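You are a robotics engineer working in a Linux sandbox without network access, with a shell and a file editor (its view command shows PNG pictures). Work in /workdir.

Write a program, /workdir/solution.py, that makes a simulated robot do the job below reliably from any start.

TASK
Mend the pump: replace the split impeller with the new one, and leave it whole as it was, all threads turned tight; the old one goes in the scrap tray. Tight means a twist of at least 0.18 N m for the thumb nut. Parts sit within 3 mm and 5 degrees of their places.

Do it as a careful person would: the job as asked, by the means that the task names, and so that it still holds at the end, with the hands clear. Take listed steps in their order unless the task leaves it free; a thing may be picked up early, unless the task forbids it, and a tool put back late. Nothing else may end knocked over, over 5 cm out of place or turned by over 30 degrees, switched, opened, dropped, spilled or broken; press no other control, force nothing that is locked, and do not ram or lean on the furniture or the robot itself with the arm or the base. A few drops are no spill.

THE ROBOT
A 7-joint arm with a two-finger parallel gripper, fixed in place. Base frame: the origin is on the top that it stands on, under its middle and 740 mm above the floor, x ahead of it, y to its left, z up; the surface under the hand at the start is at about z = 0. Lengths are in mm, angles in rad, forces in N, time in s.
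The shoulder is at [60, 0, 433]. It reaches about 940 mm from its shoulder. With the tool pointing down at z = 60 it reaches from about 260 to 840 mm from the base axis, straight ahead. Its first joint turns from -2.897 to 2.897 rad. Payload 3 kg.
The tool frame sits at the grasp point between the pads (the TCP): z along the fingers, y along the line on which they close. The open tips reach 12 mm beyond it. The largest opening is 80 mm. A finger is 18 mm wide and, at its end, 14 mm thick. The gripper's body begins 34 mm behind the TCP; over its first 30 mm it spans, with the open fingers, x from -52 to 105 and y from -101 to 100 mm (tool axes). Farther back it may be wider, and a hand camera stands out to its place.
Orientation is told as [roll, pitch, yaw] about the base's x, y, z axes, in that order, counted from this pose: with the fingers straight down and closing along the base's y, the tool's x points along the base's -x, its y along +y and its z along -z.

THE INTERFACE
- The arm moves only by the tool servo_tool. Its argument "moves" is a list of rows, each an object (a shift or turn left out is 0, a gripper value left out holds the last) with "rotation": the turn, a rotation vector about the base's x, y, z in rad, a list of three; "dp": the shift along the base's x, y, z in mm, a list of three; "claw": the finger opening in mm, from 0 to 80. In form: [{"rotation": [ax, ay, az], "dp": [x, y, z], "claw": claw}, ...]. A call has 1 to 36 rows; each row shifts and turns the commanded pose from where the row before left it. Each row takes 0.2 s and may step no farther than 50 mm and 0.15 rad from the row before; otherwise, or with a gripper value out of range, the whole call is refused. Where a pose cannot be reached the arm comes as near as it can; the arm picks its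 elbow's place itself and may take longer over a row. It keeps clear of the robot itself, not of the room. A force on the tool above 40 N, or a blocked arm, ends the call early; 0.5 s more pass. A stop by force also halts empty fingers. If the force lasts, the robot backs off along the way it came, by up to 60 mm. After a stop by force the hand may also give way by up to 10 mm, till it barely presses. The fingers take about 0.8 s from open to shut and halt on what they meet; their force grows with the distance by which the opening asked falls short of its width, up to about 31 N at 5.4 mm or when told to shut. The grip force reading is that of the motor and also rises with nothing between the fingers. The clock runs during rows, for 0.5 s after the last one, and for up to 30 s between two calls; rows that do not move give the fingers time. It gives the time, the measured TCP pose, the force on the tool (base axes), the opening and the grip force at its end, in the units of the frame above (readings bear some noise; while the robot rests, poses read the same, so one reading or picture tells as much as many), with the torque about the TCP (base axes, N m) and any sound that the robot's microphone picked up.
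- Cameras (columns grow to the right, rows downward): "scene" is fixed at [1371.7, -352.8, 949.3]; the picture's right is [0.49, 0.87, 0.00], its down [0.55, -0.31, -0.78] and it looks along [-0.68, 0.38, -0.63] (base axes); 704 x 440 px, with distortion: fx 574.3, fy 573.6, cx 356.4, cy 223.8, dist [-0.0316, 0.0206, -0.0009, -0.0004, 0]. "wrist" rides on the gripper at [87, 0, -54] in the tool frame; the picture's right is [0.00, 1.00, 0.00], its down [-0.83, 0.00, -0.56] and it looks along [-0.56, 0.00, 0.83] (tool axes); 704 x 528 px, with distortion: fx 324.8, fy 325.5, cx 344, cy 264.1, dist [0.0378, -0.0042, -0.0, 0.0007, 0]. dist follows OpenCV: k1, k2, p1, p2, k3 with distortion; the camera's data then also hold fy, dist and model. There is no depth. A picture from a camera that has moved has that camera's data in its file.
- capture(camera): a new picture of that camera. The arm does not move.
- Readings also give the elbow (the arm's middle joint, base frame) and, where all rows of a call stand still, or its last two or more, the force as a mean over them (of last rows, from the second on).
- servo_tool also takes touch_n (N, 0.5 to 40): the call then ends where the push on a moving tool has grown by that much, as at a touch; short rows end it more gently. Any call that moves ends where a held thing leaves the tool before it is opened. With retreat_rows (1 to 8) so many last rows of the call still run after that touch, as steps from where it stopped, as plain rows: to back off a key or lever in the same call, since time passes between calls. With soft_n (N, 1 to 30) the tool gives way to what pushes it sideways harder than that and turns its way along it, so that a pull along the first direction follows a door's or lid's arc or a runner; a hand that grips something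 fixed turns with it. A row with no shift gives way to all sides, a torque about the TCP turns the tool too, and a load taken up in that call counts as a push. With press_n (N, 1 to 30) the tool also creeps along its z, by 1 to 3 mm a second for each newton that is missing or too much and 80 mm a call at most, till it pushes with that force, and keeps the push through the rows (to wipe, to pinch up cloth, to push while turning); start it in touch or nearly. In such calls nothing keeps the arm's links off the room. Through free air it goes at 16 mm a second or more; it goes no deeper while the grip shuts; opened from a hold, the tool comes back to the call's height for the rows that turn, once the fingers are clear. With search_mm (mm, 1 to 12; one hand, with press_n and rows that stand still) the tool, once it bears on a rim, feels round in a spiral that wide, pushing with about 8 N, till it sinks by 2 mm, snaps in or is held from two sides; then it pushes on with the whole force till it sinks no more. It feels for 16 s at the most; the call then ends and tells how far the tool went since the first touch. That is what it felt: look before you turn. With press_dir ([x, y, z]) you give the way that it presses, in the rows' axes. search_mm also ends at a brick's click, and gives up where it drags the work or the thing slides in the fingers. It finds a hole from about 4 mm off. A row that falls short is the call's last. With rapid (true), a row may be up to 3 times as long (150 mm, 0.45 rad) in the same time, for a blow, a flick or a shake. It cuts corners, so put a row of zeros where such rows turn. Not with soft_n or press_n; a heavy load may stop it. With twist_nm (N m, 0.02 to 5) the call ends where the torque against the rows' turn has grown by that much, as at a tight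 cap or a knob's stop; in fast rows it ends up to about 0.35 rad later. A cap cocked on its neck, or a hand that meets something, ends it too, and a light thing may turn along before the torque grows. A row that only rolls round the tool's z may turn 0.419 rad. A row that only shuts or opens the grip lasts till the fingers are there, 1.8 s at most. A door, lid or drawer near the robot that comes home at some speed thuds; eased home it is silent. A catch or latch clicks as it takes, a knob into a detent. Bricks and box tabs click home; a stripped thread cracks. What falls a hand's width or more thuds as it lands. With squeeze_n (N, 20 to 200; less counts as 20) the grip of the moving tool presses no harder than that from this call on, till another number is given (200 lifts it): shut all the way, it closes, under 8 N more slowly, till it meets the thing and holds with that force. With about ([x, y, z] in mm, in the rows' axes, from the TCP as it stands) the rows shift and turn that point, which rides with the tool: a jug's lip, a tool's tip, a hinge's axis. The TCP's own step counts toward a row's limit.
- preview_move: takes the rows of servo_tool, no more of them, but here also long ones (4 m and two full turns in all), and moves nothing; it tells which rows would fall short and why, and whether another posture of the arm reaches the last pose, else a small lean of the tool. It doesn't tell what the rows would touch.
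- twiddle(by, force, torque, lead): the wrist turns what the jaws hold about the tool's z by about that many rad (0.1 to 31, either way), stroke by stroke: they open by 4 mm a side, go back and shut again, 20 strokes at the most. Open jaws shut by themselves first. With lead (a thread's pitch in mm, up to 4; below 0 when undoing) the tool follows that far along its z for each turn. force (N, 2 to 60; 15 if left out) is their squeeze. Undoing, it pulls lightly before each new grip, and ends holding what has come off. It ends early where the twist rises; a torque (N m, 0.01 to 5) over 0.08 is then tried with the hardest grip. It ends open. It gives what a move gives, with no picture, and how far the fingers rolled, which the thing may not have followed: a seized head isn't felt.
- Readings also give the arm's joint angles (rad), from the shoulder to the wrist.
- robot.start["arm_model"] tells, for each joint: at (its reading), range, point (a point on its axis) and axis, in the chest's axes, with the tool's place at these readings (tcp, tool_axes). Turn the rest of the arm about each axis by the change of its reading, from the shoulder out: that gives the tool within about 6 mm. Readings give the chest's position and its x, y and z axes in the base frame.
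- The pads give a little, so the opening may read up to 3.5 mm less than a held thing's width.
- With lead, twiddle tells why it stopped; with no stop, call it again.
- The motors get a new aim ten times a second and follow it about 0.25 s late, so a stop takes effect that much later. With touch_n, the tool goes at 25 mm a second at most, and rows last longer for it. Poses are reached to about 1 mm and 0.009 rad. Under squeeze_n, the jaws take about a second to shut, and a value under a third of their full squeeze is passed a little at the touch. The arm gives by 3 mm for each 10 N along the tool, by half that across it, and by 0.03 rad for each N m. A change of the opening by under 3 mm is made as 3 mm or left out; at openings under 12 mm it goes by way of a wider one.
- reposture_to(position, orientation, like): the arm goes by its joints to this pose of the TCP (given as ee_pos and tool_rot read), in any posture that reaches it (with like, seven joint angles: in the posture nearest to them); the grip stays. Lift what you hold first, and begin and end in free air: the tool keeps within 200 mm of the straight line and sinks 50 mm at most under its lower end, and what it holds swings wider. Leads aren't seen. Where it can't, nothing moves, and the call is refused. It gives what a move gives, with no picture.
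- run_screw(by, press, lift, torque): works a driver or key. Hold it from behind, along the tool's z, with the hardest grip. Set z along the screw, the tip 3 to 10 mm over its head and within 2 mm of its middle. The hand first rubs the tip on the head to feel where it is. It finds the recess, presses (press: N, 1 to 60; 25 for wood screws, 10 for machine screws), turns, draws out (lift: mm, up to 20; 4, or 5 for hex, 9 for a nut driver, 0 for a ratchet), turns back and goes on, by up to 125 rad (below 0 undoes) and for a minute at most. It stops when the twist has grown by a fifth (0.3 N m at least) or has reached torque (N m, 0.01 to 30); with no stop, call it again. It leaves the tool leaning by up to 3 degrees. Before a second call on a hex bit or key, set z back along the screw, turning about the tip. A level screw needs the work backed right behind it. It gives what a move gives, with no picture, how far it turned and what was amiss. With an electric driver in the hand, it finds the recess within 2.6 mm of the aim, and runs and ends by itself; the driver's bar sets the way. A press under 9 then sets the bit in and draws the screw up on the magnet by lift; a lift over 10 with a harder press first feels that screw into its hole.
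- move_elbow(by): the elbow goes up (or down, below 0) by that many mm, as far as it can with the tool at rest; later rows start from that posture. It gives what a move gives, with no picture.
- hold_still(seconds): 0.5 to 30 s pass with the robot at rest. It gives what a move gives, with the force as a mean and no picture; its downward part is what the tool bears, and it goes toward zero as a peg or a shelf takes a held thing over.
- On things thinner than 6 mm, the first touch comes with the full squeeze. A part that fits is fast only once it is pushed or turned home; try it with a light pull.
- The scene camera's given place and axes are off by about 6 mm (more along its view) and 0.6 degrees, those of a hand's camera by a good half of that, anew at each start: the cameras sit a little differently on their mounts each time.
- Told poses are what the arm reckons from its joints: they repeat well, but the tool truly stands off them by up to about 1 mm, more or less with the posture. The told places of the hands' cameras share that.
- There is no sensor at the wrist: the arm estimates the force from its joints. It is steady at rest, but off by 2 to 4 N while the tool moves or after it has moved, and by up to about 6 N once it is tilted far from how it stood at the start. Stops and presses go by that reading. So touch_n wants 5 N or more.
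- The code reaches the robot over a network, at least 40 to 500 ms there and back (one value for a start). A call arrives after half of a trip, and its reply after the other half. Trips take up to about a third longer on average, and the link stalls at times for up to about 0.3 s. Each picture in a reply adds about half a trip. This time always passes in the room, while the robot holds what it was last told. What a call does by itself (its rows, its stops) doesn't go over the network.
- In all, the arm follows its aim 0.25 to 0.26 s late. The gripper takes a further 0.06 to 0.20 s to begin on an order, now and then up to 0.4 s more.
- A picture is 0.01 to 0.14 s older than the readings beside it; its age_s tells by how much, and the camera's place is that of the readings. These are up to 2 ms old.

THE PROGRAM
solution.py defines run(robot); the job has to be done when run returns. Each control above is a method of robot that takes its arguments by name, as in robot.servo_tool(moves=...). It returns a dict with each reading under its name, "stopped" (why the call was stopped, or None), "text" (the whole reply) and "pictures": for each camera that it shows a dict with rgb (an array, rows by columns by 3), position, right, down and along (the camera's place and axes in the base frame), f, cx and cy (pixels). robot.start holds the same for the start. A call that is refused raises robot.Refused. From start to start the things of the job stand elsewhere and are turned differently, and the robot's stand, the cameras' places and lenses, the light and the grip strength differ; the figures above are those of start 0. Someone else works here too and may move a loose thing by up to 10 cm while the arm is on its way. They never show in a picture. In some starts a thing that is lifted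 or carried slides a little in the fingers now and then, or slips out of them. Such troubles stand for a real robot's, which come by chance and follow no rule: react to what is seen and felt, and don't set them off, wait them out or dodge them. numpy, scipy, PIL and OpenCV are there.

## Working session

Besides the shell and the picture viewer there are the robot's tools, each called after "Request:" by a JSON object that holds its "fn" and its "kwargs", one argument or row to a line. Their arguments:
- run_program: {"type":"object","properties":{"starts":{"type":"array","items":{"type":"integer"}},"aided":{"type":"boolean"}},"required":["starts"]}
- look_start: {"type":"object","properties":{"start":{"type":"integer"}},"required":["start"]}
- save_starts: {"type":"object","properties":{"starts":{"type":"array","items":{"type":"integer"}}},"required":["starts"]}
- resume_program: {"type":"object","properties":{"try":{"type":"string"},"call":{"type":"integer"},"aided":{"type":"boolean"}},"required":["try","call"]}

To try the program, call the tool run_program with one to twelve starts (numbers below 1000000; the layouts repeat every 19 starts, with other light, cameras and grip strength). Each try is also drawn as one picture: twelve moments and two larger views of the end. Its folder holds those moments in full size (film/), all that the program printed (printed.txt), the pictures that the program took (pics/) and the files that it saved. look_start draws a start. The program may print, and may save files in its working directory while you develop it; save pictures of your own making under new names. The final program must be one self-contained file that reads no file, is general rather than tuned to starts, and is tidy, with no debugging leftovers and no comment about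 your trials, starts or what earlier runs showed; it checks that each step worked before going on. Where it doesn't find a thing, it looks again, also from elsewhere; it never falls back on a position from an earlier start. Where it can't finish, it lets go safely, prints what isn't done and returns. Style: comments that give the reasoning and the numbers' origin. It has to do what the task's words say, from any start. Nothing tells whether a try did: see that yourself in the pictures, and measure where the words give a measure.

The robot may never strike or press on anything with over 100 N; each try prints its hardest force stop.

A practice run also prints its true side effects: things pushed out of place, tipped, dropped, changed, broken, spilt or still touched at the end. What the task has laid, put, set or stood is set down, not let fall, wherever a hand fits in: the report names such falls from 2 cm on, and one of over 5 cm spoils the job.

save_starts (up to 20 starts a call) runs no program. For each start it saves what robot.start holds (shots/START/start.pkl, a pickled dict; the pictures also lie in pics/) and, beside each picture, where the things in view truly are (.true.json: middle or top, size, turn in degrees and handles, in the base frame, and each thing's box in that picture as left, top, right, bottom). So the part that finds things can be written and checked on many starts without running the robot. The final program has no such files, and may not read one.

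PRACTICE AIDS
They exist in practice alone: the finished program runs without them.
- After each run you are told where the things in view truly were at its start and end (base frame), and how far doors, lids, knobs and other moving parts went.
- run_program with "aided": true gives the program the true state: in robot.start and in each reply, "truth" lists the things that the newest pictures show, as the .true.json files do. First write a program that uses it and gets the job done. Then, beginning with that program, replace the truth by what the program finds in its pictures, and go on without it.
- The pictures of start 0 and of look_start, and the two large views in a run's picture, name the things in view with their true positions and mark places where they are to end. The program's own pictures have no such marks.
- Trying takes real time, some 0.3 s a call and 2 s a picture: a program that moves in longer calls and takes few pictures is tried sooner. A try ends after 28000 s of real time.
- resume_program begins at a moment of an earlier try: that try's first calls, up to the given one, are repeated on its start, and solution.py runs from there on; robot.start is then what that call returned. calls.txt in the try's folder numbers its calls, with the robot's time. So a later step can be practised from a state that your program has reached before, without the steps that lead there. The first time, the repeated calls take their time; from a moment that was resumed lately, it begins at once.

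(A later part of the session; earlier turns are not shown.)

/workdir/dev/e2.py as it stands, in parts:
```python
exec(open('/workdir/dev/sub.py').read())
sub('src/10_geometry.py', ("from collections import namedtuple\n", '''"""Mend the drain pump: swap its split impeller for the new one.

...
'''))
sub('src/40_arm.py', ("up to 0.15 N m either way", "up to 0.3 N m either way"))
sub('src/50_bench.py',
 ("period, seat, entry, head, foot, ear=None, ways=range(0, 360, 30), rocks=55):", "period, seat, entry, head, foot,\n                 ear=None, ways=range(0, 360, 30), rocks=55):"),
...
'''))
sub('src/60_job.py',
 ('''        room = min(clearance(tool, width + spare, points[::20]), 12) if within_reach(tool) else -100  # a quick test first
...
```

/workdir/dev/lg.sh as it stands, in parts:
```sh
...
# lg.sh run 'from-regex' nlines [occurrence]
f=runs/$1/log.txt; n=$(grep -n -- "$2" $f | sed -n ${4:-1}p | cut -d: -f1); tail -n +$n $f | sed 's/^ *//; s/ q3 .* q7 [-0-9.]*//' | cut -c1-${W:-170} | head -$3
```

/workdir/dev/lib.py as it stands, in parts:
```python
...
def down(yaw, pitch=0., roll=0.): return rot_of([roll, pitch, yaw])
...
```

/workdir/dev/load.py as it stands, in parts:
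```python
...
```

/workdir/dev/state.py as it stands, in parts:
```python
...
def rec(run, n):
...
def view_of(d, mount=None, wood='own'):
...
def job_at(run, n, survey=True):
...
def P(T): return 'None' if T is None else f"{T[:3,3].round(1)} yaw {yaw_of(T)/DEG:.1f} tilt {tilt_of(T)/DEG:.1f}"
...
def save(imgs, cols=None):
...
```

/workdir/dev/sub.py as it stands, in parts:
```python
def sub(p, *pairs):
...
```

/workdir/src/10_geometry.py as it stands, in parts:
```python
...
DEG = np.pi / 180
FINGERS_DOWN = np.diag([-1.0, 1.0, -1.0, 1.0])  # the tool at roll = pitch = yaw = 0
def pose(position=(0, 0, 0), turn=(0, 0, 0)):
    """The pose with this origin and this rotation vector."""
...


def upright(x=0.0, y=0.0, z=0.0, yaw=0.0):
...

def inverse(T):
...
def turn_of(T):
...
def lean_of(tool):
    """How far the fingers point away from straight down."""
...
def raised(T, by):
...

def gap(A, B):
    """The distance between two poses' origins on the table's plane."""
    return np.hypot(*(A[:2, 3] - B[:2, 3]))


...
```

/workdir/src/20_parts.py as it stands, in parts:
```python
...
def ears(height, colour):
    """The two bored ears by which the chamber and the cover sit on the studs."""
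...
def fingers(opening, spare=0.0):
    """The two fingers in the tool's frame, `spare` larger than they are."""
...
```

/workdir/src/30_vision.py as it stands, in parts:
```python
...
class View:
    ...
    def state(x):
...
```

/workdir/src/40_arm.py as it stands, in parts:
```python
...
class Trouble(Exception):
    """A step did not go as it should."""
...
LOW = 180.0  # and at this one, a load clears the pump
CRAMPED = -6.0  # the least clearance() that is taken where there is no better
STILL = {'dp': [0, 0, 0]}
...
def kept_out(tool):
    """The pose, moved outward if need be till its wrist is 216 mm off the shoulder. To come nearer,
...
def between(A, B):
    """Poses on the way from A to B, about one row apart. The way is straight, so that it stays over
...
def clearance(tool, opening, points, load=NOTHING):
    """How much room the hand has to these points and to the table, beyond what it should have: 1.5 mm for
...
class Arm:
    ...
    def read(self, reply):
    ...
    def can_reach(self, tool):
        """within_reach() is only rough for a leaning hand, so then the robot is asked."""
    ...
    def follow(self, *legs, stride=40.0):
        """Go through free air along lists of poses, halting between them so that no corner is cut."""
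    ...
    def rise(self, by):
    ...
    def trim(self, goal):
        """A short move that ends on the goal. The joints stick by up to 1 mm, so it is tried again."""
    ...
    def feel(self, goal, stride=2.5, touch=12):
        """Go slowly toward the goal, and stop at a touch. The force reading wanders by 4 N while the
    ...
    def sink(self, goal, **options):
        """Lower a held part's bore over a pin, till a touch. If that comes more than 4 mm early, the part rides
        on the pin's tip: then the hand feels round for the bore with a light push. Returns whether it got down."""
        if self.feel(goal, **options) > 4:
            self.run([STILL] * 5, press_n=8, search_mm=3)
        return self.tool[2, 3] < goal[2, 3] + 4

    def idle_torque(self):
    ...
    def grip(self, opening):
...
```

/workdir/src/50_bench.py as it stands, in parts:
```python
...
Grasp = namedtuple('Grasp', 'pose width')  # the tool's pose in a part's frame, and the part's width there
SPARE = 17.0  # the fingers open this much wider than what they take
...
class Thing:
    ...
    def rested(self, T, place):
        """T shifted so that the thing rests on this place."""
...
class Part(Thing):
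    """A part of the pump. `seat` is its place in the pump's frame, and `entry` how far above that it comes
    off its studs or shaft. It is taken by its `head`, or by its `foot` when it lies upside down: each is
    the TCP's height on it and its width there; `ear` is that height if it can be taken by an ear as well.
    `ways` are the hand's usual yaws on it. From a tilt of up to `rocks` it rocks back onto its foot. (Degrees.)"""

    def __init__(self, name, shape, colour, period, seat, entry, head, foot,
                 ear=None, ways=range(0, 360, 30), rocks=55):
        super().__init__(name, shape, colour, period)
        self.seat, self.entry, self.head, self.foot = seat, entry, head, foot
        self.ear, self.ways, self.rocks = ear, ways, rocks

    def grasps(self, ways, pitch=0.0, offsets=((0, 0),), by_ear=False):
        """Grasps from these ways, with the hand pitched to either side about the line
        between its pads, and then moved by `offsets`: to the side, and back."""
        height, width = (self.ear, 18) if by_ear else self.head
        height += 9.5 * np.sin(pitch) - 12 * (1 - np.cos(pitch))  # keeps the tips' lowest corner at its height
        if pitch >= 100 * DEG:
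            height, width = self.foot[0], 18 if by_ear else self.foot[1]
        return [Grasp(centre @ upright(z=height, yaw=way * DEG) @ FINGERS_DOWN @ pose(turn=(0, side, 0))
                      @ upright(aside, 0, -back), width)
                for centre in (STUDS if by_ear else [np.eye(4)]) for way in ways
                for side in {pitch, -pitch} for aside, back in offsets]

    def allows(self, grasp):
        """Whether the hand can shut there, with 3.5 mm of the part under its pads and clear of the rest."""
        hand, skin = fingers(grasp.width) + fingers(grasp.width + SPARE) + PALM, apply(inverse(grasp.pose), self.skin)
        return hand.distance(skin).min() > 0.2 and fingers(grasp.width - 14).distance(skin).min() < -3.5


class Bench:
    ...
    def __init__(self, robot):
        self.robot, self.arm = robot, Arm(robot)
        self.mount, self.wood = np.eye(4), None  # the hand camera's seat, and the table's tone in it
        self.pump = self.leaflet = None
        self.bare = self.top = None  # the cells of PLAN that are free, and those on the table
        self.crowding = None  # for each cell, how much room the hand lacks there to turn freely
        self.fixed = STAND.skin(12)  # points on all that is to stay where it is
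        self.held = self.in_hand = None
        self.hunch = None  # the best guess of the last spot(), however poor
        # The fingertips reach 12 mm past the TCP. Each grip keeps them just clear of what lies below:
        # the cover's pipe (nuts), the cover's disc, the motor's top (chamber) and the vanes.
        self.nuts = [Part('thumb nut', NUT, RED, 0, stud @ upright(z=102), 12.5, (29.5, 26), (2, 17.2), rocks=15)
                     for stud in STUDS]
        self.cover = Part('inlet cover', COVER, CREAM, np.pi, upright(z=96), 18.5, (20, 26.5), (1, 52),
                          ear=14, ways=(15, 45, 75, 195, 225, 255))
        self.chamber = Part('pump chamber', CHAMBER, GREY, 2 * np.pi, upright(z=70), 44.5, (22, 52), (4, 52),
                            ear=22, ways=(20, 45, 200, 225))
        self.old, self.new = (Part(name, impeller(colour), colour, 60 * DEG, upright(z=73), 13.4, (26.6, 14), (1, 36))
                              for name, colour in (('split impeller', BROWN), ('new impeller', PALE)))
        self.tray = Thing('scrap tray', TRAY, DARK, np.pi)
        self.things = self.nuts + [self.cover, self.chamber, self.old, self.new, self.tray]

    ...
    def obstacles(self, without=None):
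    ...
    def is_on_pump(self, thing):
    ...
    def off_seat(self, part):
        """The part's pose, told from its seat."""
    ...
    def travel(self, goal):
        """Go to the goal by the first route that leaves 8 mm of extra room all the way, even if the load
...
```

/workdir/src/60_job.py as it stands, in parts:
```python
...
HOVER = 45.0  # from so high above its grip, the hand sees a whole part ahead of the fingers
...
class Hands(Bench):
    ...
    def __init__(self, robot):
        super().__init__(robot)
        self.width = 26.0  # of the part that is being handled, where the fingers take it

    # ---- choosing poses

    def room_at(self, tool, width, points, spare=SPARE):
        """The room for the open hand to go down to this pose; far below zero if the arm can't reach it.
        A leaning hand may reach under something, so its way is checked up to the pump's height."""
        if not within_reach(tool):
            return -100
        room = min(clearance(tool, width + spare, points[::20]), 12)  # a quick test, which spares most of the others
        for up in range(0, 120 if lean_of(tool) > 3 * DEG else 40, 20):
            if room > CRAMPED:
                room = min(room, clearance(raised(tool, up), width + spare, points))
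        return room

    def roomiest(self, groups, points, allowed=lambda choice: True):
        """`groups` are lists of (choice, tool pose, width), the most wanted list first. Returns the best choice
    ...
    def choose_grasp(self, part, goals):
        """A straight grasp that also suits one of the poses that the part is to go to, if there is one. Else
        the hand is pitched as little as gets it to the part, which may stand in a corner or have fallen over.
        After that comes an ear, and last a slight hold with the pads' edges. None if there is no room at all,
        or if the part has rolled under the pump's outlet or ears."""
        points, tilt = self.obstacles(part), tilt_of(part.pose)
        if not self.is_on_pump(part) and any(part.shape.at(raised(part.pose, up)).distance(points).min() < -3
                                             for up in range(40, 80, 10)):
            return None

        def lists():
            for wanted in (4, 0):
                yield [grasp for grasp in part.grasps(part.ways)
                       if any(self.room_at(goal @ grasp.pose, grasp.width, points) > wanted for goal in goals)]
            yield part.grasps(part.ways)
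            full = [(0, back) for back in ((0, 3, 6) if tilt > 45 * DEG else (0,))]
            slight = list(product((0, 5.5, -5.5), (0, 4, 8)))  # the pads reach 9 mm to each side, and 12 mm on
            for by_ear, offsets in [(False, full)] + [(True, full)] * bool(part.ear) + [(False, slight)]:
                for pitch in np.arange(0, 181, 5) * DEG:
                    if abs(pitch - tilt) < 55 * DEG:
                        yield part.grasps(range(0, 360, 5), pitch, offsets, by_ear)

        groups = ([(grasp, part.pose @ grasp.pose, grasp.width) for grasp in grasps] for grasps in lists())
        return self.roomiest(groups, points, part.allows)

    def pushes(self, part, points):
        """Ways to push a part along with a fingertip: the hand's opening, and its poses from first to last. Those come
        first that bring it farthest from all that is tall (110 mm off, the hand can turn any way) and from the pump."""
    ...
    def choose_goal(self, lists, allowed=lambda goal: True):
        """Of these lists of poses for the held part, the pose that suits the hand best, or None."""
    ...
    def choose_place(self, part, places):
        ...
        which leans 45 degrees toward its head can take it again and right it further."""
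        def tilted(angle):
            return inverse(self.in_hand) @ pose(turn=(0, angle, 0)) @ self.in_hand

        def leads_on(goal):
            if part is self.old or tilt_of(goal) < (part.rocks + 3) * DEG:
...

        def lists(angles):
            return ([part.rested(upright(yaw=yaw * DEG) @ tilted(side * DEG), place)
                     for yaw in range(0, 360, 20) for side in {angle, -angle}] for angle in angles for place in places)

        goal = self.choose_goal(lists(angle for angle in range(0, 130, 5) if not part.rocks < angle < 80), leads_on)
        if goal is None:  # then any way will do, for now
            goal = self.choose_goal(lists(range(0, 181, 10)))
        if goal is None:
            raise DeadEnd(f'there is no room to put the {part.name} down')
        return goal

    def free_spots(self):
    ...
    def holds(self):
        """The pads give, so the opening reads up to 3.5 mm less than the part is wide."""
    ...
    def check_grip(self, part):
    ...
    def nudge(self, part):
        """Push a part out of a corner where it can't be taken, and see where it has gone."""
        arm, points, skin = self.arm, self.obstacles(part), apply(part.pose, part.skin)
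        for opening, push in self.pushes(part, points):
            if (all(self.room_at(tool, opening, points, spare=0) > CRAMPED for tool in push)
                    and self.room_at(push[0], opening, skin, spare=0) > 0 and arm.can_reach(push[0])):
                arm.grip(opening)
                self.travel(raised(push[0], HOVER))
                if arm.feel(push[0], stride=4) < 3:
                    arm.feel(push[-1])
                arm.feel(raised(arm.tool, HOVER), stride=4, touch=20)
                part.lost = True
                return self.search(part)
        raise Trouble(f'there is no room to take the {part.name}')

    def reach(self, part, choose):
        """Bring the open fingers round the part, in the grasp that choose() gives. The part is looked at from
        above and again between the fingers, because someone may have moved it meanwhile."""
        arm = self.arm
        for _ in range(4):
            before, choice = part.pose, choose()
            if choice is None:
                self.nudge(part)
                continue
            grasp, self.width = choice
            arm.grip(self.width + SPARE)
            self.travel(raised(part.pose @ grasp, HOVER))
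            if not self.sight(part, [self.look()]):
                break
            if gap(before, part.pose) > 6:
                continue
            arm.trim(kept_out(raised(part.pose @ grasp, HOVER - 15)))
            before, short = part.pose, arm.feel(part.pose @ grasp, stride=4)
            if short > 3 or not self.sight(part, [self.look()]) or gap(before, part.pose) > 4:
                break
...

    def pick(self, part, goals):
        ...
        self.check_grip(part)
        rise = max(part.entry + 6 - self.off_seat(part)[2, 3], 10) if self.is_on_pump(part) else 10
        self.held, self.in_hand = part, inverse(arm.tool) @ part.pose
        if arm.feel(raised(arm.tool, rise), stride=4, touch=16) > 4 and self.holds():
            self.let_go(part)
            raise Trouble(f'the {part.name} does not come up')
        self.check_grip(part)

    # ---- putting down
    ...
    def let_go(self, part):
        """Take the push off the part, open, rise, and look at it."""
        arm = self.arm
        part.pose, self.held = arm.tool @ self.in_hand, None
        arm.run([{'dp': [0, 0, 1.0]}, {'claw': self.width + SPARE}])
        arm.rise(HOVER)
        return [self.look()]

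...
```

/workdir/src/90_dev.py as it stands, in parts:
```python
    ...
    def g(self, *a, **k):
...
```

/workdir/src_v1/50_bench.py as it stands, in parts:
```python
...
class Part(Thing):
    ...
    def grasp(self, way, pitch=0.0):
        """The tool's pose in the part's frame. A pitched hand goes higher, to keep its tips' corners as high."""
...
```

```bash
cd /workdir; f=runs/041_start216/log.txt; grep -n "SPOT\|TROUBLE\|TEST\|nudge\|choose_g" $f | sed 's/  */ /g' | cut -c1-190 | sed -n 7,62p
```

```text
180: choose_grasp(inlet cover) -> [ 0. 0. 20.] yaw -105.0 tilt 180.0 w 26.5
193: choose_goal(.) -> [405. 105. 0.] yaw -20.0 tilt 0.0
198: TEST DROP inlet cover at [481. 215.5 160.6]
199: !! TROUBLE test drop
212: SPOT inlet cover views 4 fallen True -> True [514. 44.9 21.7] yaw -2.8 tilt 179.7 cpu 9.4 | T [515.0, 47.0, 11.0] yaw -3.0 tilt 180
219: SPOT thumb nut views 4 fallen False -> False cpu 0.2 | T [482.0, 33.0, 16.0] yaw 146.0 tilt 180 | T [336.0, 247.0, 16.0] yaw -159.0 tilt 0
220: SPOT thumb nut views 4 fallen True -> True [480.9 31.4 33.4] yaw -180.0 tilt 178.9 cpu 8.9 | T [482.0, 33.0, 16.0] yaw 146.0 tilt 180 | T [336.0, 247.0, 16.0] yaw -159.0 tilt 0
232: choose_grasp(pump chamber) -> [ 0. 0. 22.] yaw 20.0 tilt 180.0 w 52
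245: choose_goal(.) -> [390. 110. 0.] yaw -20.0 tilt 0.0
250: TEST DROP pump chamber at [390. 110.5 128. ]
251: !! TROUBLE test drop
264: SPOT pump chamber views 4 fallen True -> True [390.1 109.5 0.2] yaw -20.1 tilt 0.0 cpu 18.1 | T [397.0, 109.0, 13.0] yaw -20.0 tilt 0
275: choose_grasp(split impeller) -> [ 0. 0. 26.6] yaw 180.0 tilt 180.0 w 14
290: choose_goal(.) -> [795.9 185.3 5.1] yaw -20.0 tilt 0.0
309: choose_goal(.) -> [795.9 185.3 5.1] yaw -20.0 tilt 0.0
326: choose_grasp(new impeller) -> [ 0. 0. 26.6] yaw 150.0 tilt 180.0 w 14
347: choose_goal(([6])) -> [499.6 243.2 73.4] yaw 59.9 tilt 0.0
377: choose_grasp(pump chamber) -> [ 0. 0. 22.] yaw -135.0 tilt 180.0 w 52
391: choose_goal((([499.5 243.2 70.4] yaw -0.1 tilt 0.0))) -> [499.5 243.2 70.4] yaw -0.1 tilt 0.0
417: choose_grasp(inlet cover) -> [ 2.3 0.4 -0.9] yaw -170.0 tilt 50.0 w 52
436: choose_goal(.) -> [ 80.3 408.1 42. ] yaw -126.4 tilt 95.0
449: choose_goal(.) -> [ 80.2 407.9 42.1] yaw -127.3 tilt 95.0
465: SPOT inlet cover views 4 fallen True -> True [ 63.2 425.1 21.1] yaw -41.7 tilt 179.6 cpu 9.6 | T [63.0, 426.0, 11.0] yaw 138.0 tilt 180
469: choose_grasp(inlet cover) -> [-1.6 -4.3 -2.9] yaw 70.0 tilt 50.0 w 52
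488: choose_goal(.) -> [ 80.3 408.2 45.2] yaw 80.0 tilt 90.0
500: choose_goal(.) -> [ 80.3 408.1 45.2] yaw 79.9 tilt 90.0
516: SPOT inlet cover views 4 fallen True -> True [ 55.6 397.6 21.1] yaw 125.0 tilt 179.4 cpu 10.7 | T [55.0, 399.0, 11.0] yaw -55.0 tilt 180
520: choose_grasp(inlet cover) -> [ 2.3 4. -2.9] yaw -120.0 tilt 50.0 w 52
539: choose_goal(.) -> [ 80.5 410. 47.5] yaw -89.8 tilt 90.0
551: choose_goal(.) -> [ 80.5 410. 47.5] yaw -90.0 tilt 90.0
567: SPOT inlet cover views 4 fallen True -> True [ 6.6 392.1 23.9] yaw -90.5 tilt 129.3 cpu 10.0 | T [13.0, 389.0, 16.0] yaw 90.0 tilt 130
571: choose_grasp(inlet cover) -> [ 0.9 -2.4 -8.4] yaw -70.0 tilt 50.0 w 52
589: choose_goal(.) -> [ 80.3 408.2 25.9] yaw 78.2 tilt 85.0
602: choose_goal(.) -> [ 80.3 408.1 25.9] yaw 77.8 tilt 85.0
618: SPOT inlet cover views 4 fallen True -> True [ 38.5 418.6 21.2] yaw 87.3 tilt 179.7 cpu 10.1 | T [38.0, 420.0, 11.0] yaw -93.0 tilt 180
619: !! TROUBLE the inlet cover cannot be held so that it fits
634: SPOT inlet cover views 4 fallen True -> True [ 38.5 418.5 21.8] yaw 87.3 tilt 179.2 cpu 11.0 | T [38.0, 420.0, 11.0] yaw -93.0 tilt 180
639: choose_grasp(inlet cover) -> [ 0.4 4.6 -2.9] yaw -95.0 tilt 50.0 w 52
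660: choose_goal(.) -> [ 80.1 407.3 40.2] yaw -105.7 tilt 95.0
685: choose_goal(.) -> [ 78.2 404.1 40. ] yaw -127.2 tilt 105.0
703: SPOT inlet cover views 4 fallen True -> True [ 38.8 423.6 21.2] yaw -108.4 tilt 179.9 cpu 10.6 | T [39.0, 425.0, 11.0] yaw 72.0 tilt 180
707: choose_grasp(inlet cover) -> [-4.6 0.4 -2.9] yaw -5.0 tilt 50.0 w 52
731: choose_goal(.) -> [ 80.4 409.1 35. ] yaw -51.0 tilt 95.0
743: choose_goal(.) -> [ 80.3 408.8 35.3] yaw -32.7 tilt 100.0
759: SPOT inlet cover views 4 fallen True -> True [ 21.1 411.9 23.9] yaw -42.6 tilt 129.4 cpu 9.6 | T [29.0, 415.0, 16.0] yaw 138.0 tilt 130
763: choose_grasp(inlet cover) -> [ 4.2 -4.2 17.5] yaw -45.0 tilt 90.0 w 26.5
771: !! TROUBLE the fingers did not get round the inlet cover
784: SPOT inlet cover views 4 fallen True -> True [ 12.6 405.6 23.9] yaw -48.5 tilt 129.4 cpu 10.5 | T [20.0, 408.0, 16.0] yaw 132.0 tilt 130
789: choose_grasp(inlet cover) -> [ 4.2 -4.2 17.5] yaw -45.0 tilt 90.0 w 26.5
798: !! TROUBLE the fingers did not get round the inlet cover
811: SPOT inlet cover views 4 fallen True -> True [ 3.8 403.8 23.9] yaw -48.8 tilt 129.5 cpu 11.2 | T [11.0, 406.0, 16.0] yaw 132.0 tilt 130
816: choose_grasp(inlet cover) -> [ 4.2 -4.2 17.5] yaw -45.0 tilt 90.0 w 26.5
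826: !! TROUBLE the fingers did not get round the inlet cover
839: SPOT inlet cover views 4 fallen True -> True [-12.6 408. 23.9] yaw -31.7 tilt 129.4 cpu 11.5 | T [-6.0, 413.0, 16.0] yaw 149.0 tilt 130
844: choose_grasp(inlet cover) -> [ 4.2 -4.2 17.5] yaw -45.0 tilt 90.0 w 26.5
853: !! TROUBLE the fingers did not get round the inlet cover
```

```bash
cd /workdir; sed -n '506,516p;525,535p' runs/041_start222/log.txt | sed 's/^ *//; s/ Mz [-0-9.]*//' | cut -c1-250; sed -n '548,549p' runs/041_start222/log.txt | sed 's/^ *//' | cut -c1-400; cat > dev/t1.py <<'E'
exec(open('/workdir/dev/state.py').read())
run='041_start222'
job = job_at(run, 56); nut = job.nuts[0]
print(P(nut.pose), P(job.pump), P(inverse(job.pump)@nut.pose))
imgs = [view_of(rec(run, k)).rgb for k in (53,54,55,56)]
save([cv2.resize(i, None, fx=.8, fy=.8) for i in imgs], 2)
E
python3 dev/t1.py
```

```text
choose_grasp(thumb nut) -> None
nudge(thumb nut) call 239 t 500.3
preview every row is in reach
>241  1 [0. 0. 0.]  -> [357.4, 350.5, 160.8] [0.007, 0.007, 1.054] w 0.0 F [0.3, 0.9, -0.2] q3 0.354 q5 -0.339 q7 0.054
>242  28 [ 34.4 -28.1 -76.3]  -> [391.4, 322.9, 84.9] [-0.003, 0.789, -0.787] w 0.0 F [0.9, -0.9, -0.9] q3 0.562 q5 0.674 q7 0.611
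>243  12 [  0.4  -0.5 -45.4] {'touch_n': 12} -> [392.1, 322.4, 75.1] [-0.005, 0.789, -0.789] w 0.0 F [1.6, -1.7, -0.2] q3 0.552 q5 0.67 q7 0.602 ## stopped in row 4: the force on the tool changed by as much as was asked; the commanded pose now lies o
>244  12 [ 0.  0. 45.] {'touch_n': 20} -> [391.1, 322.5, 120.6] [-0.004, 0.787, -0.787] w 0.0 F [1.0, 0.6, -3.3] q3 0.592 q5 0.691 q7 0.639
search(thumb nut) call 244 t 523.1
>245  14 [18.9 47.5 59.4]  -> [410.7, 370.3, 180.5] [0.007, 0.005, -0.737] w 0.0 F [0.4, -1.7, 0.5] q3 0.152 q5 -0.117 q7 1.63
LOOK 49 (call 246) T: inlet cover [358.0, 350.0] z [96.0, 117.0] yaw 45.0 tilt 0
>247  18 [-0.7 -0.3 -0.5]  -> [409.0, 370.3, 180.3] [-0.002, -0.002, 0.81] w 0.0 F [1.3, 0.2, 0.1] q3 0.421 q5 -0.36 q7 0.262
choose_grasp(thumb nut) -> None
nudge(thumb nut) call 252 t 540.3
preview every row is in reach
>254  1 [0. 0. 0.]  -> [409.5, 370.3, 179.9] [-0.004, -0.002, -2.368] w 0.0 F [1.1, -0.8, 2.0] q3 0.953 q5 -0.901 q7 -2.489
>255  36 [-15.1 -39.    0. ]  -> [395.3, 332.5, 179.7] [0.506, 0.437, 0.136] w 0.0 F [1.7, 0.0, -0.2] q3 0.777 q5 0.529 q7 0.073
>256  13 [ -3.1  -8.  -95.3]  -> [392.8, 324.8, 84.3] [0.005, 0.785, -0.784] w 0.0 F [0.9, -0.6, -0.2] q3 0.586 q5 0.646 q7 0.63
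>257  12 [ -1.5  -1.5 -44.7] {'touch_n': 12} -> [393.0, 324.3, 75.9] [0.003, 0.785, -0.785] w 0.0 F [3.9, -0.5, -0.3] q3 0.578 q5 0.642 q7 0.621 ## stopped in row 5: the force on the tool changed by as much as was asked; the commanded pose now lies o
>258  12 [ 0.  0. 45.] {'touch_n': 20} -> [391.9, 324.6, 121.8] [0.003, 0.785, -0.785] w 0.0 F [1.8, -0.6, -1.9] q3 0.621 q5 0.668 q7 0.656
search(thumb nut) call 258 t 574.5
>259  14 [18.1 45.4 58.2]  -> [411.3, 370.5, 180.5] [0.002, 0.002, -0.736] w 0.0 F [2.1, -2.0, 0.6] q3 0.169 q5 -0.133 q7 1.642
LOOK 53 (call 260) T: inlet cover [358.0, 350.0] z [96.0, 117.0] yaw 45.0 tilt 0
>268  1 [0. 0. 0.]  -> [410.4, 368.8, 180.1] [0.002, 0.001, -2.372] w 0.0 F [0.4, 0.5, 1.7] Mz -0.13 q3 0.962 q5 -0.922 q7 -2.475
>269  36 [-15.8 -37.7   0. ]  -> [393.7, 332.2, 180.0] [0.495, 0.435, 0.127] w 0.0 F [1.3, -0.3, -1.3] Mz -0.08 q3 0.792 q5 0.513 q7 0.094
[408.9 371.2  18.8] yaw -79.2 tilt 77.5 [357.2 349.7   1. ] yaw 45.1 tilt 0.0 [ 51.7 -21.5  17.8] yaw -124.2 tilt 77.5
```

View /workdir/dev/m.png

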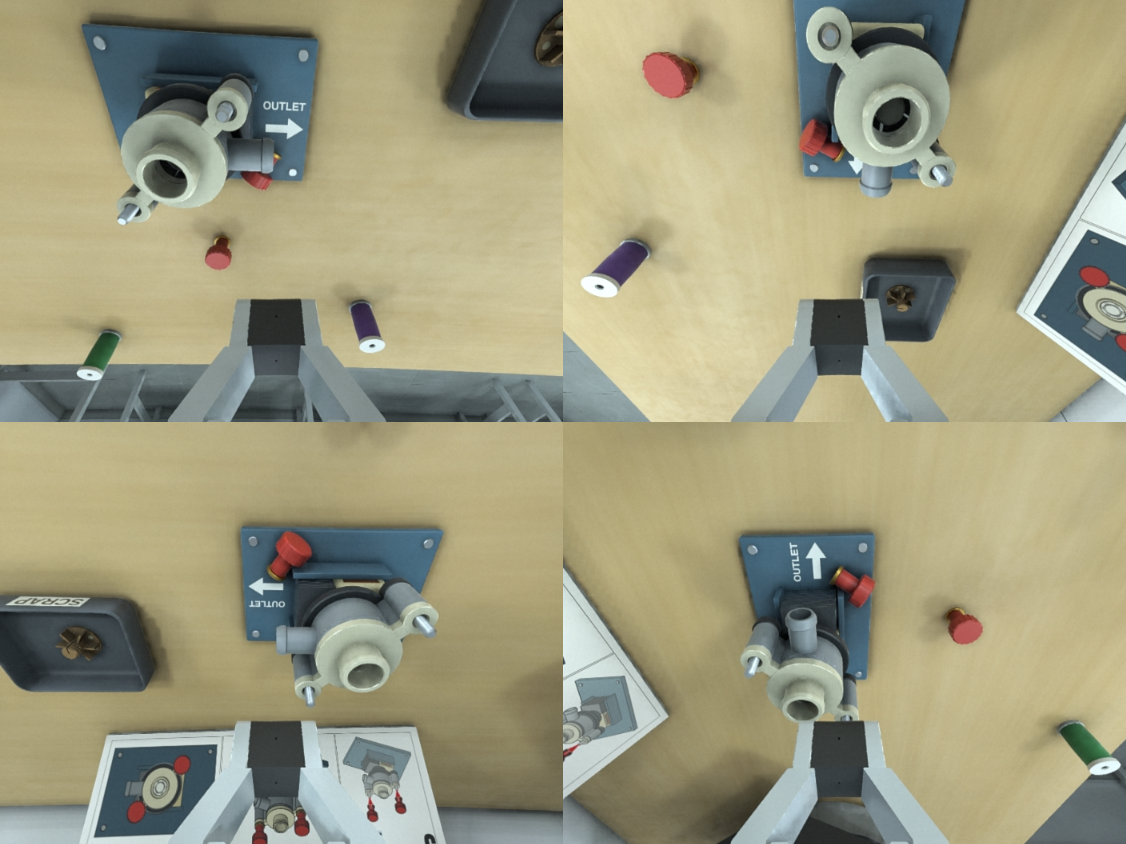

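```bash
cd /workdir; for s in 217 219; do echo == $s; f=runs/041_start$s/log.txt; n=$(grep -n "passed its limit" $f | head -1 | cut -d: -f1); sed -n "$((n-16)),$((n+6))p" $f | grep -v "~fit" | sed 's/^ *//; s/ Mz [-0-9.]*//; s/ q3 .* q7 [-0-9.]*//' | cut -c1-220; done;  grep -n "SPOT\|TROUBLE\|TEST" runs/041_start219/log.txt | sed 's/  */ /g' | cut -c1-200 | sed -n 3,9p
```

```text
== 217
>206  3 [-0.6  0.2  0.5]  -> [500.5, 195.8, 118.6] [-0.009, -0.002, -2.628] w 13.0 F [-1.1, -2.0, 0.6]
>207  3 [ 0.4 -0.1 -0.6]  -> [500.4, 195.8, 117.5] [-0.002, 0.004, -2.628] w 13.0 F [-0.7, -1.8, 0.6]
LOOK 40 (call 208) T: new impeller [500.0, 196.0] z [90.0, 113.0] yaw 180.0 tilt 0
match(new impeller) -> [500.4 195.5  90.2] yaw 60.0 tilt 2.3
IN HAND [-0.9  0.4 27.4] change [0.2 0.1 0.1] [0.  0.  0.1]
>209  3 [ 0.5 -0.1  0.5]  -> [502.1, 195.3, 118.5] [-0.002, 0.004, -2.62] w 13.0 F [-0.7, -1.5, 0.8]
>210  3 [-1.2  0.4 -0.5]  -> [500.6, 195.6, 117.5] [-0.007, 0.011, -2.628] w 13.0 F [-0.8, -0.6, -0.1]
>211  8 [  0.3   0.1 -18.4] {'touch_n': 14} -> [500.3, 195.7, 112.3] [-0.002, 0.003, -2.628] w 13.0 F [0.3, 0.2, 0.3] ## stopped in row 6: the force on the tool changed by as much as was asked; the commanded pose now lie
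>212  5 [0. 0. 0.] {'press_n': 8, 'search_mm': 3} -> [499.9, 194.8, 100.3] [0.003, 0.014, -2.625] w 13.0 F [-3.5, -0.8, 11.5]
let_go(new impeller) call 212 t 520.0
>213  2 [0. 0. 1.]  -> [499.5, 194.9, 98.4] [0.005, 0.009, -2.625] w 27.0 F [0.1, -0.2, 1.1] ## stopped in row 2: the force on the tool passed its limit at 40 N (the readings are from after the stop); the commanded pose 
>214  4 [ 0.  0. 45.]  -> [499.3, 194.6, 143.4] [0.007, 0.008, -2.625] w 26.6 F [0.5, -0.8, 0.6]
LOOK 41 (call 215) T: new impeller [500.0, 195.0] z [73.0, 95.0] yaw 178.0 tilt 0
check_home(new impeller, [ 0.  0. 73.] yaw 60.0 tilt 0.0, (.)) call 215 t 522.7
== 219
>108  12 [1.7 1.5 1.3]  -> [472.0, 116.6, 181.5] [-0.004, 0.002, -0.541] w 43.4 F [1.2, -1.3, 1.2]
LOOK 19 (call 109) T: thumb nut [472.0, 117.0] z [108.0, 140.0] yaw -134.0 tilt 0
match(thumb nut) -> [472.3 116.1 107. ] yaw -34.9 tilt 0.0
>110  3 [ -0.1  -0.  -15. ]  -> [471.3, 116.1, 166.8] [0.003, -0.002, -0.543] w 43.4 F [0.3, 1.2, 1.8]
>111  3 [ 0.6  0.5 -0.3]  -> [472.2, 116.7, 166.6] [-0.002, 0.002, -0.538] w 43.4 F [-0.1, 0.7, 1.0]
>112  8 [ -0.3  -0.1 -30.1] {'touch_n': 12} -> [472.0, 116.8, 135.9] [-0.002, 0.002, -0.538] w 43.4 F [1.0, 0.1, 2.9]
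LOOK 20 (call 113) T: thumb nut [472.0, 117.0] z [108.0, 140.0] yaw -134.0 tilt 0
match(thumb nut) -> [472.3 116.2 107.4] yaw -34.9 tilt 0.0
>114  3 [-0.1 -0.2  1. ]  -> [471.7, 116.5, 137.1] [0.005, -0.002, -0.538] w 43.4 F [0.5, 0.4, 2.9]
>115  10 [ 0.1 -0.1  0.3]  -> [471.5, 116.3, 137.4] [0.002, -0.004, 2.648] w 25.0 F [-1.9, -2.5, 3.0]
stroke(thumb nut) -> 5.62
>116  9 [0. 0. 0.]  -> [472.1, 116.8, 137.5] [-0.003, 0.004, -0.528] w 42.9 F [1.2, 0.5, 1.5]
>117  10 [-0.3 -0.4  0.4]  -> [471.5, 116.4, 137.5] [-0.004, -0.009, 0.314] w 24.7 F [0.2, -0.7, 0.8] ## stopped in row 6: the force on the tool passed its limit at 40 N (the readings are from after the stop); the comman
!! TROUBLE the hand was stopped in turning (stopped in row 6: the force on the tool passed its limit at 40 N (the readings are from after the stop); the commanded pose is now the measured one)
back_off(thumb nut) call 117 t 311.3
>118  1 [0. 0. 0.]  -> [471.5, 116.4, 137.5] [-0.004, -0.009, 0.314] w 42.9 F [0.8, -1.0, 0.5]
>119  9 [ 0.   0.  42.5] {'touch_n': 20} -> [471.2, 116.6, 179.9] [-0.004, -0.009, 0.314] w 42.9 F [0.6, 0.6, 1.2]
search(thumb nut) call 119 t 315.0
>120  18 [-1.2 -1.6  0.1]  -> [470.2, 115.4, 179.9] [0.009, -0.002, -1.272] w 42.9 F [-0.4, -0.2, 0.8]
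160: TEST DROP thumb nut at [471.1 116.8 171.7]
161: !! TROUBLE test drop
174: SPOT thumb nut views 4 fallen True -> True [471.9 116.1 107.1] yaw -34.9 tilt 0.0 cpu 9.0 | T [500.0, 6.0, 16.0] yaw -160.0 tilt 0 | T [472.0, 117.0, 124.0] yaw -134.0 tilt 0
204: !! TROUBLE the hand was stopped in turning (stopped in row 6: the force on the tool passed its limit at 40 N (the readings are from after the stop); the commanded pose is now the measured one)
217: SPOT thumb nut views 4 fallen True -> True [472. 116.1 107.2] yaw 0.0 tilt 0.0 cpu 9.5 | T [500.0, 6.0, 16.0] yaw -160.0 tilt 0 | T [472.0, 117.0, 124.0] yaw -132.0 tilt 0
350: TEST DROP pump chamber at [400.4 5.1 144.8]
351: !! TROUBLE test drop
```

```bash
cd /workdir; cp -r src src_v6; cat > dev/e3.py <<'E'
exec(open('/workdir/dev/sub.py').read())
sub('src/10_geometry.py', ('''def gap(A, B):''', '''def backed(tool, by):
    """The tool drawn back along its fingers."""
    return tool @ upright(z=-by)


def gap(A, B):'''))
sub('src/40_arm.py', ('''            self.run([STILL] * 5, press_n=8, search_mm=3)
''', '''            self.run([STILL] * 5, press_n=8, search_mm=3)
            self.run([{'dp': [0, 0, 2.4]}])  # what the arm has given under that push
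'''), ('''        on the pin's tip: then the hand feels round for the bore with a light push. Returns whether it got down."""
''', '''        on the pin's tip: then the hand feels round for the bore with a light push. Returns whether it got down."""
'''))
sub('src/50_bench.py', ('''    `ways` are the hand's usual yaws on it. From a tilt of up to `rocks` it rocks back onto its foot. (Degrees.)"""
''', '''    `ways` are the hand's usual yaws on it. From a tilt of up to `rocks` it rocks back onto its foot,
    and from a tilt of `stays` on it stays lying as it was put. (Degrees.)"""
'''), ("ways=range(0, 360, 30), rocks=55):", "ways=range(0, 360, 30), rocks=55, stays=80):"),
 ("self.ear, self.ways, self.rocks = ear, ways, rocks", "self.ear, self.ways, self.rocks, self.stays = ear, ways, rocks, stays"),
 ("ways=(15, 45, 75, 195, 225, 255))", "ways=(15, 45, 75, 195, 225, 255), stays=130)"),
 ('''    def allows(self, grasp):''', '''    def end_grasps(self, back):
        """Grasps that pinch a part on its side from foot to top, with the TCP `back` short of its axis."""
        return [Grasp(backed(pose(self.middle, (0, 0, way * DEG)) @ pose(turn=(side * DEG, 0, 0)), back),
                      2 * self.middle[2]) for way in range(0, 360, 5) for side in (90, -90)]

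    def allows(self, grasp):'''))
sub('src/60_job.py',
 ('''        self.width = 26.0  # of the part that is being handled, where the fingers take it
''', '''        self.width = 26.0  # of the part that is being handled, where the fingers take it
        self.tried = []  # the poses in which a leaning hand has come at it in vain
'''),
 ('''        """The room for the open hand to go down to this pose; far below zero if the arm can't reach it.
        A leaning hand may reach under something, so its way is checked up to the pump's height."""
''', '''        """The room for the open hand to come in to this pose, along its fingers; far below zero if the arm can't
        reach it. A leaning hand may pass under something, so its way is checked closely, up to the pump's height."""
'''),
 ('''        room = min(clearance(tool, width + spare, points[::20]), 12)  # a quick test, which spares most of the others
        for up in range(0, 120 if lean_of(tool) > 3 * DEG else 40, 20):
            if room > CRAMPED:
                room = min(room, clearance(raised(tool, up), width + spare, points))
        return room
''', '''        way = [tool, backed(tool, 20)]
        if lean_of(tool) > 3 * DEG:
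            way += [backed(tool, 10), backed(tool, 32)] + [raised(backed(tool, HOVER), up) for up in range(0, 80, 10)]
        room = min(clearance(tool, width + spare, points[::20]), 12)  # a quick test, which spares most of the others
        for T in way:
            if room > CRAMPED:
                room = min(room, clearance(T, width + spare, points))
        return room

    def is_untried(self, tool):
        return all(np.linalg.norm(turn_of(tool @ inverse(T))) > 20 * DEG for T in self.tried)
'''),
 ('''        After that comes an ear, and last a slight hold with the pads' edges. None if there is no room at all,
        or if the part has rolled under the pump's outlet or ears."""
''', '''        After that come an ear, a slight hold with the pads' edges, and the ends of a small part. None if there
        is no room at all, or if the part has rolled under the pump's outlet or ears."""
'''),
 ('''                        yield part.grasps(range(0, 360, 5), pitch, offsets, by_ear)

        groups = ([(grasp, part.pose @ grasp.pose, grasp.width) for grasp in grasps] for grasps in lists())
        return self.roomiest(groups, points, part.allows)
''', '''                        yield part.grasps(range(0, 360, 5), pitch, offsets, by_ear)
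            if part.radius < 20:
                yield from map(part.end_grasps, (4, 7, 10))

        groups = ([(grasp, part.pose @ grasp.pose, grasp.width) for grasp in grasps] for grasps in lists())
        return self.roomiest(groups, points, lambda grasp: self.is_untried(part.pose @ grasp.pose) and part.allows(grasp))
'''),
 ('''        def tilted(angle):
            return inverse(self.in_hand) @ pose(turn=(0, angle, 0)) @ self.in_hand

''', ''),
 ('''        def lists(angles):
            return ([part.rested(upright(yaw=yaw * DEG) @ tilted(side * DEG), place)
                     for yaw in range(0, 360, 20) for side in {angle, -angle}] for angle in angles for place in places)

        goal = self.choose_goal(lists(angle for angle in range(0, 130, 5) if not part.rocks < angle < 80), leads_on)
        if goal is None:  # then any way will do, for now
            goal = self.choose_goal(lists(range(0, 181, 10)))
''', '''        def lists(angles):
            """The part tilted about the line between the pads by each of these angles; last, as it hangs in the hand."""
            tilts = [[inverse(self.in_hand) @ pose(turn=(0, side * DEG, 0)) for side in {a, -a}] for a in angles]
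            return ([part.rested(upright(yaw=yaw * DEG) @ tool @ self.in_hand, place)
                     for yaw in range(0, 360, 20) for tool in tools]
                    for tools in tilts + [[FINGERS_DOWN]] for place in places)

        goal = self.choose_goal(lists(a for a in range(0, 145, 5) if not part.rocks < a < part.stays), leads_on)
        if goal is None:  # then any way will do, for now
            goal = self.choose_goal(lists(range(0, 181, 10)))
'''),
 ('''            if (all(self.room_at(tool, opening, points, spare=0) > CRAMPED for tool in push)
                    and self.room_at(push[0], opening, skin, spare=0) > 0 and arm.can_reach(push[0])):
                arm.grip(opening)
                self.travel(raised(push[0], HOVER))
''', '''            if (all(self.room_at(tool, opening, points, spare=0) > CRAMPED for tool in push) and self.is_untried(push[0])
                    and self.room_at(push[0], opening, skin, spare=0) > 0 and arm.can_reach(push[0])):
                self.tried.append(push[0])
                arm.grip(opening)
                self.travel(backed(push[0], HOVER))
'''),
 ("arm.feel(raised(arm.tool, HOVER), stride=4, touch=20)\n                part.lost", "arm.feel(backed(arm.tool, HOVER), stride=4, touch=20)\n                part.lost"),
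 ("self.travel(raised(part.pose @ grasp, HOVER))", "self.travel(backed(part.pose @ grasp, HOVER))"),
 ('''            arm.trim(kept_out(raised(part.pose @ grasp, HOVER - 15)))
''', '''            arm.trim(kept_out(backed(part.pose @ grasp, HOVER - 15)))
            if lean_of(arm.tool) > 3 * DEG:
                self.tried.append(arm.tool)
'''),
 ('''        rise = max(part.entry + 6 - self.off_seat(part)[2, 3], 10) if self.is_on_pump(part) else 10
        self.held, self.in_hand = part, inverse(arm.tool) @ part.pose
        if arm.feel(raised(arm.tool, rise), stride=4, touch=16) > 4 and self.holds():
            self.let_go(part)
            raise Trouble(f'the {part.name} does not come up')
        self.check_grip(part)
''', '''        if self.is_on_pump(part):
            clear = raised(arm.tool, max(part.entry + 6 - self.off_seat(part)[2, 3], 10))
        else:
            clear = backed(arm.tool, HOVER if lean_of(arm.tool) > 3 * DEG else 10)
        self.held, self.in_hand = part, inverse(arm.tool) @ part.pose
        if arm.feel(clear, stride=4, touch=16) > 4 and self.holds():
            self.let_go(part)
            raise Trouble(f'the {part.name} does not come up')
        self.check_grip(part)
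        self.tried = []
'''),
 ('''        """Take the push off the part, open, rise, and look at it."""''', '''        """Take the push off the part, open, draw back, and look at it."""'''),
 ('''        arm.run([{'dp': [0, 0, 1.0]}, {'claw': self.width + SPARE}])
        arm.rise(HOVER)
''', '''        arm.run([{'dp': [0, 0, 1.0]}, {'claw': self.width + SPARE}])
        arm.follow(between(arm.tool, backed(arm.tool, HOVER)))
'''),
 ('''            part.lost = True
            arm.grip(max(arm.opening, self.width + SPARE))
        arm.feel(kept_out(raised(arm.tool, np.clip(LOW - arm.tool[2, 3], 1, 70))), stride=5, touch=20)
''', '''            part.lost = True
            if arm.opening > 5:  # the fingers may be round something
                arm.grip(max(arm.opening, self.width + SPARE))
        arm.feel(kept_out(backed(arm.tool, np.clip(LOW - arm.tool[2, 3], 1, 70))), stride=5, touch=20)
'''))
E
python3 dev/e3.py; ./build.sh; cat dev/stuck5.py | head -50; cat > dev/t2.py <<'E'
exec(open('/workdir/dev/state.py').read())
import time
job = job_at('041_start222', 56); part = job.nuts[0]
job.arm.can_reach = lambda t: True
t=time.time(); g = job.choose_grasp(part, []); print(time.time()-t, g and (P(g.pose), g.width, lean_of(part.pose@g.pose)/DEG, job.room_at(part.pose@g.pose, g.width, job.obstacles(part))))
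E
python3 dev/t2.py
```

```text
1886 solution.py
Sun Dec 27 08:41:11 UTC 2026
exec(open('/workdir/dev/stuck.py').read().split("if __name__")[0])
exec('def terms' + open('/workdir/dev/stuck2.py').read().split('def terms')[1].split('jobs = {}')[0])
poses = pickle.load(open('/workdir/dev/stuck.pkl', 'rb'))
for run, n in [c for c in CASES if c[0][9:] in sys.argv[1:]]:
    job = job_at(run, n)
    log = open(f'/workdir/runs/{run}/log.txt').read()
    name = re.search(r'no room to take the ([a-z ]+)', log[log.index(f'LOOK {n} ('):]).group(1).strip()
    part = job.nuts[0] if name == 'thumb nut' else job.new
    part.pose, part.lost = poses[run], False
    points = job.obstacles(part); rated = []; own = apply(inverse(job.pump), points)
    for opening, push in job.pushes(part, points):
        if all(within_reach(T) for T in push):
            rated.append((min(clearance(T, opening, points[::10]) for T in push), opening, push))
    rated = best_first((min(clearance(raised(T, up), opening, points) for T in push for up in (0, 20, 40, 60)), opening, push) for _, opening, push in best_first(rated)[:60])
    print(run, P(inverse(job.pump) @ part.pose))
    for room, opening, push in rated[:3]:
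        T = min((raised(T, up) for T in push for up in (0, 20, 40, 60)), key=lambda T: clearance(T, opening, points))
        print(f'  {room:.1f} open {opening}', P(inverse(job.pump) @ push[0] @ FINGERS_DOWN), (inverse(job.pump) @ push[-1])[:3, 3].round(), 'worst', (inverse(job.pump) @ T)[:3, 3].round(), 'part', round(job.room_at(push[0], opening, apply(part.pose, part.skin), spare=0), 1), '\n       ', terms(inverse(job.pump) @ T, opening, own))
7.668538570404053 None
```

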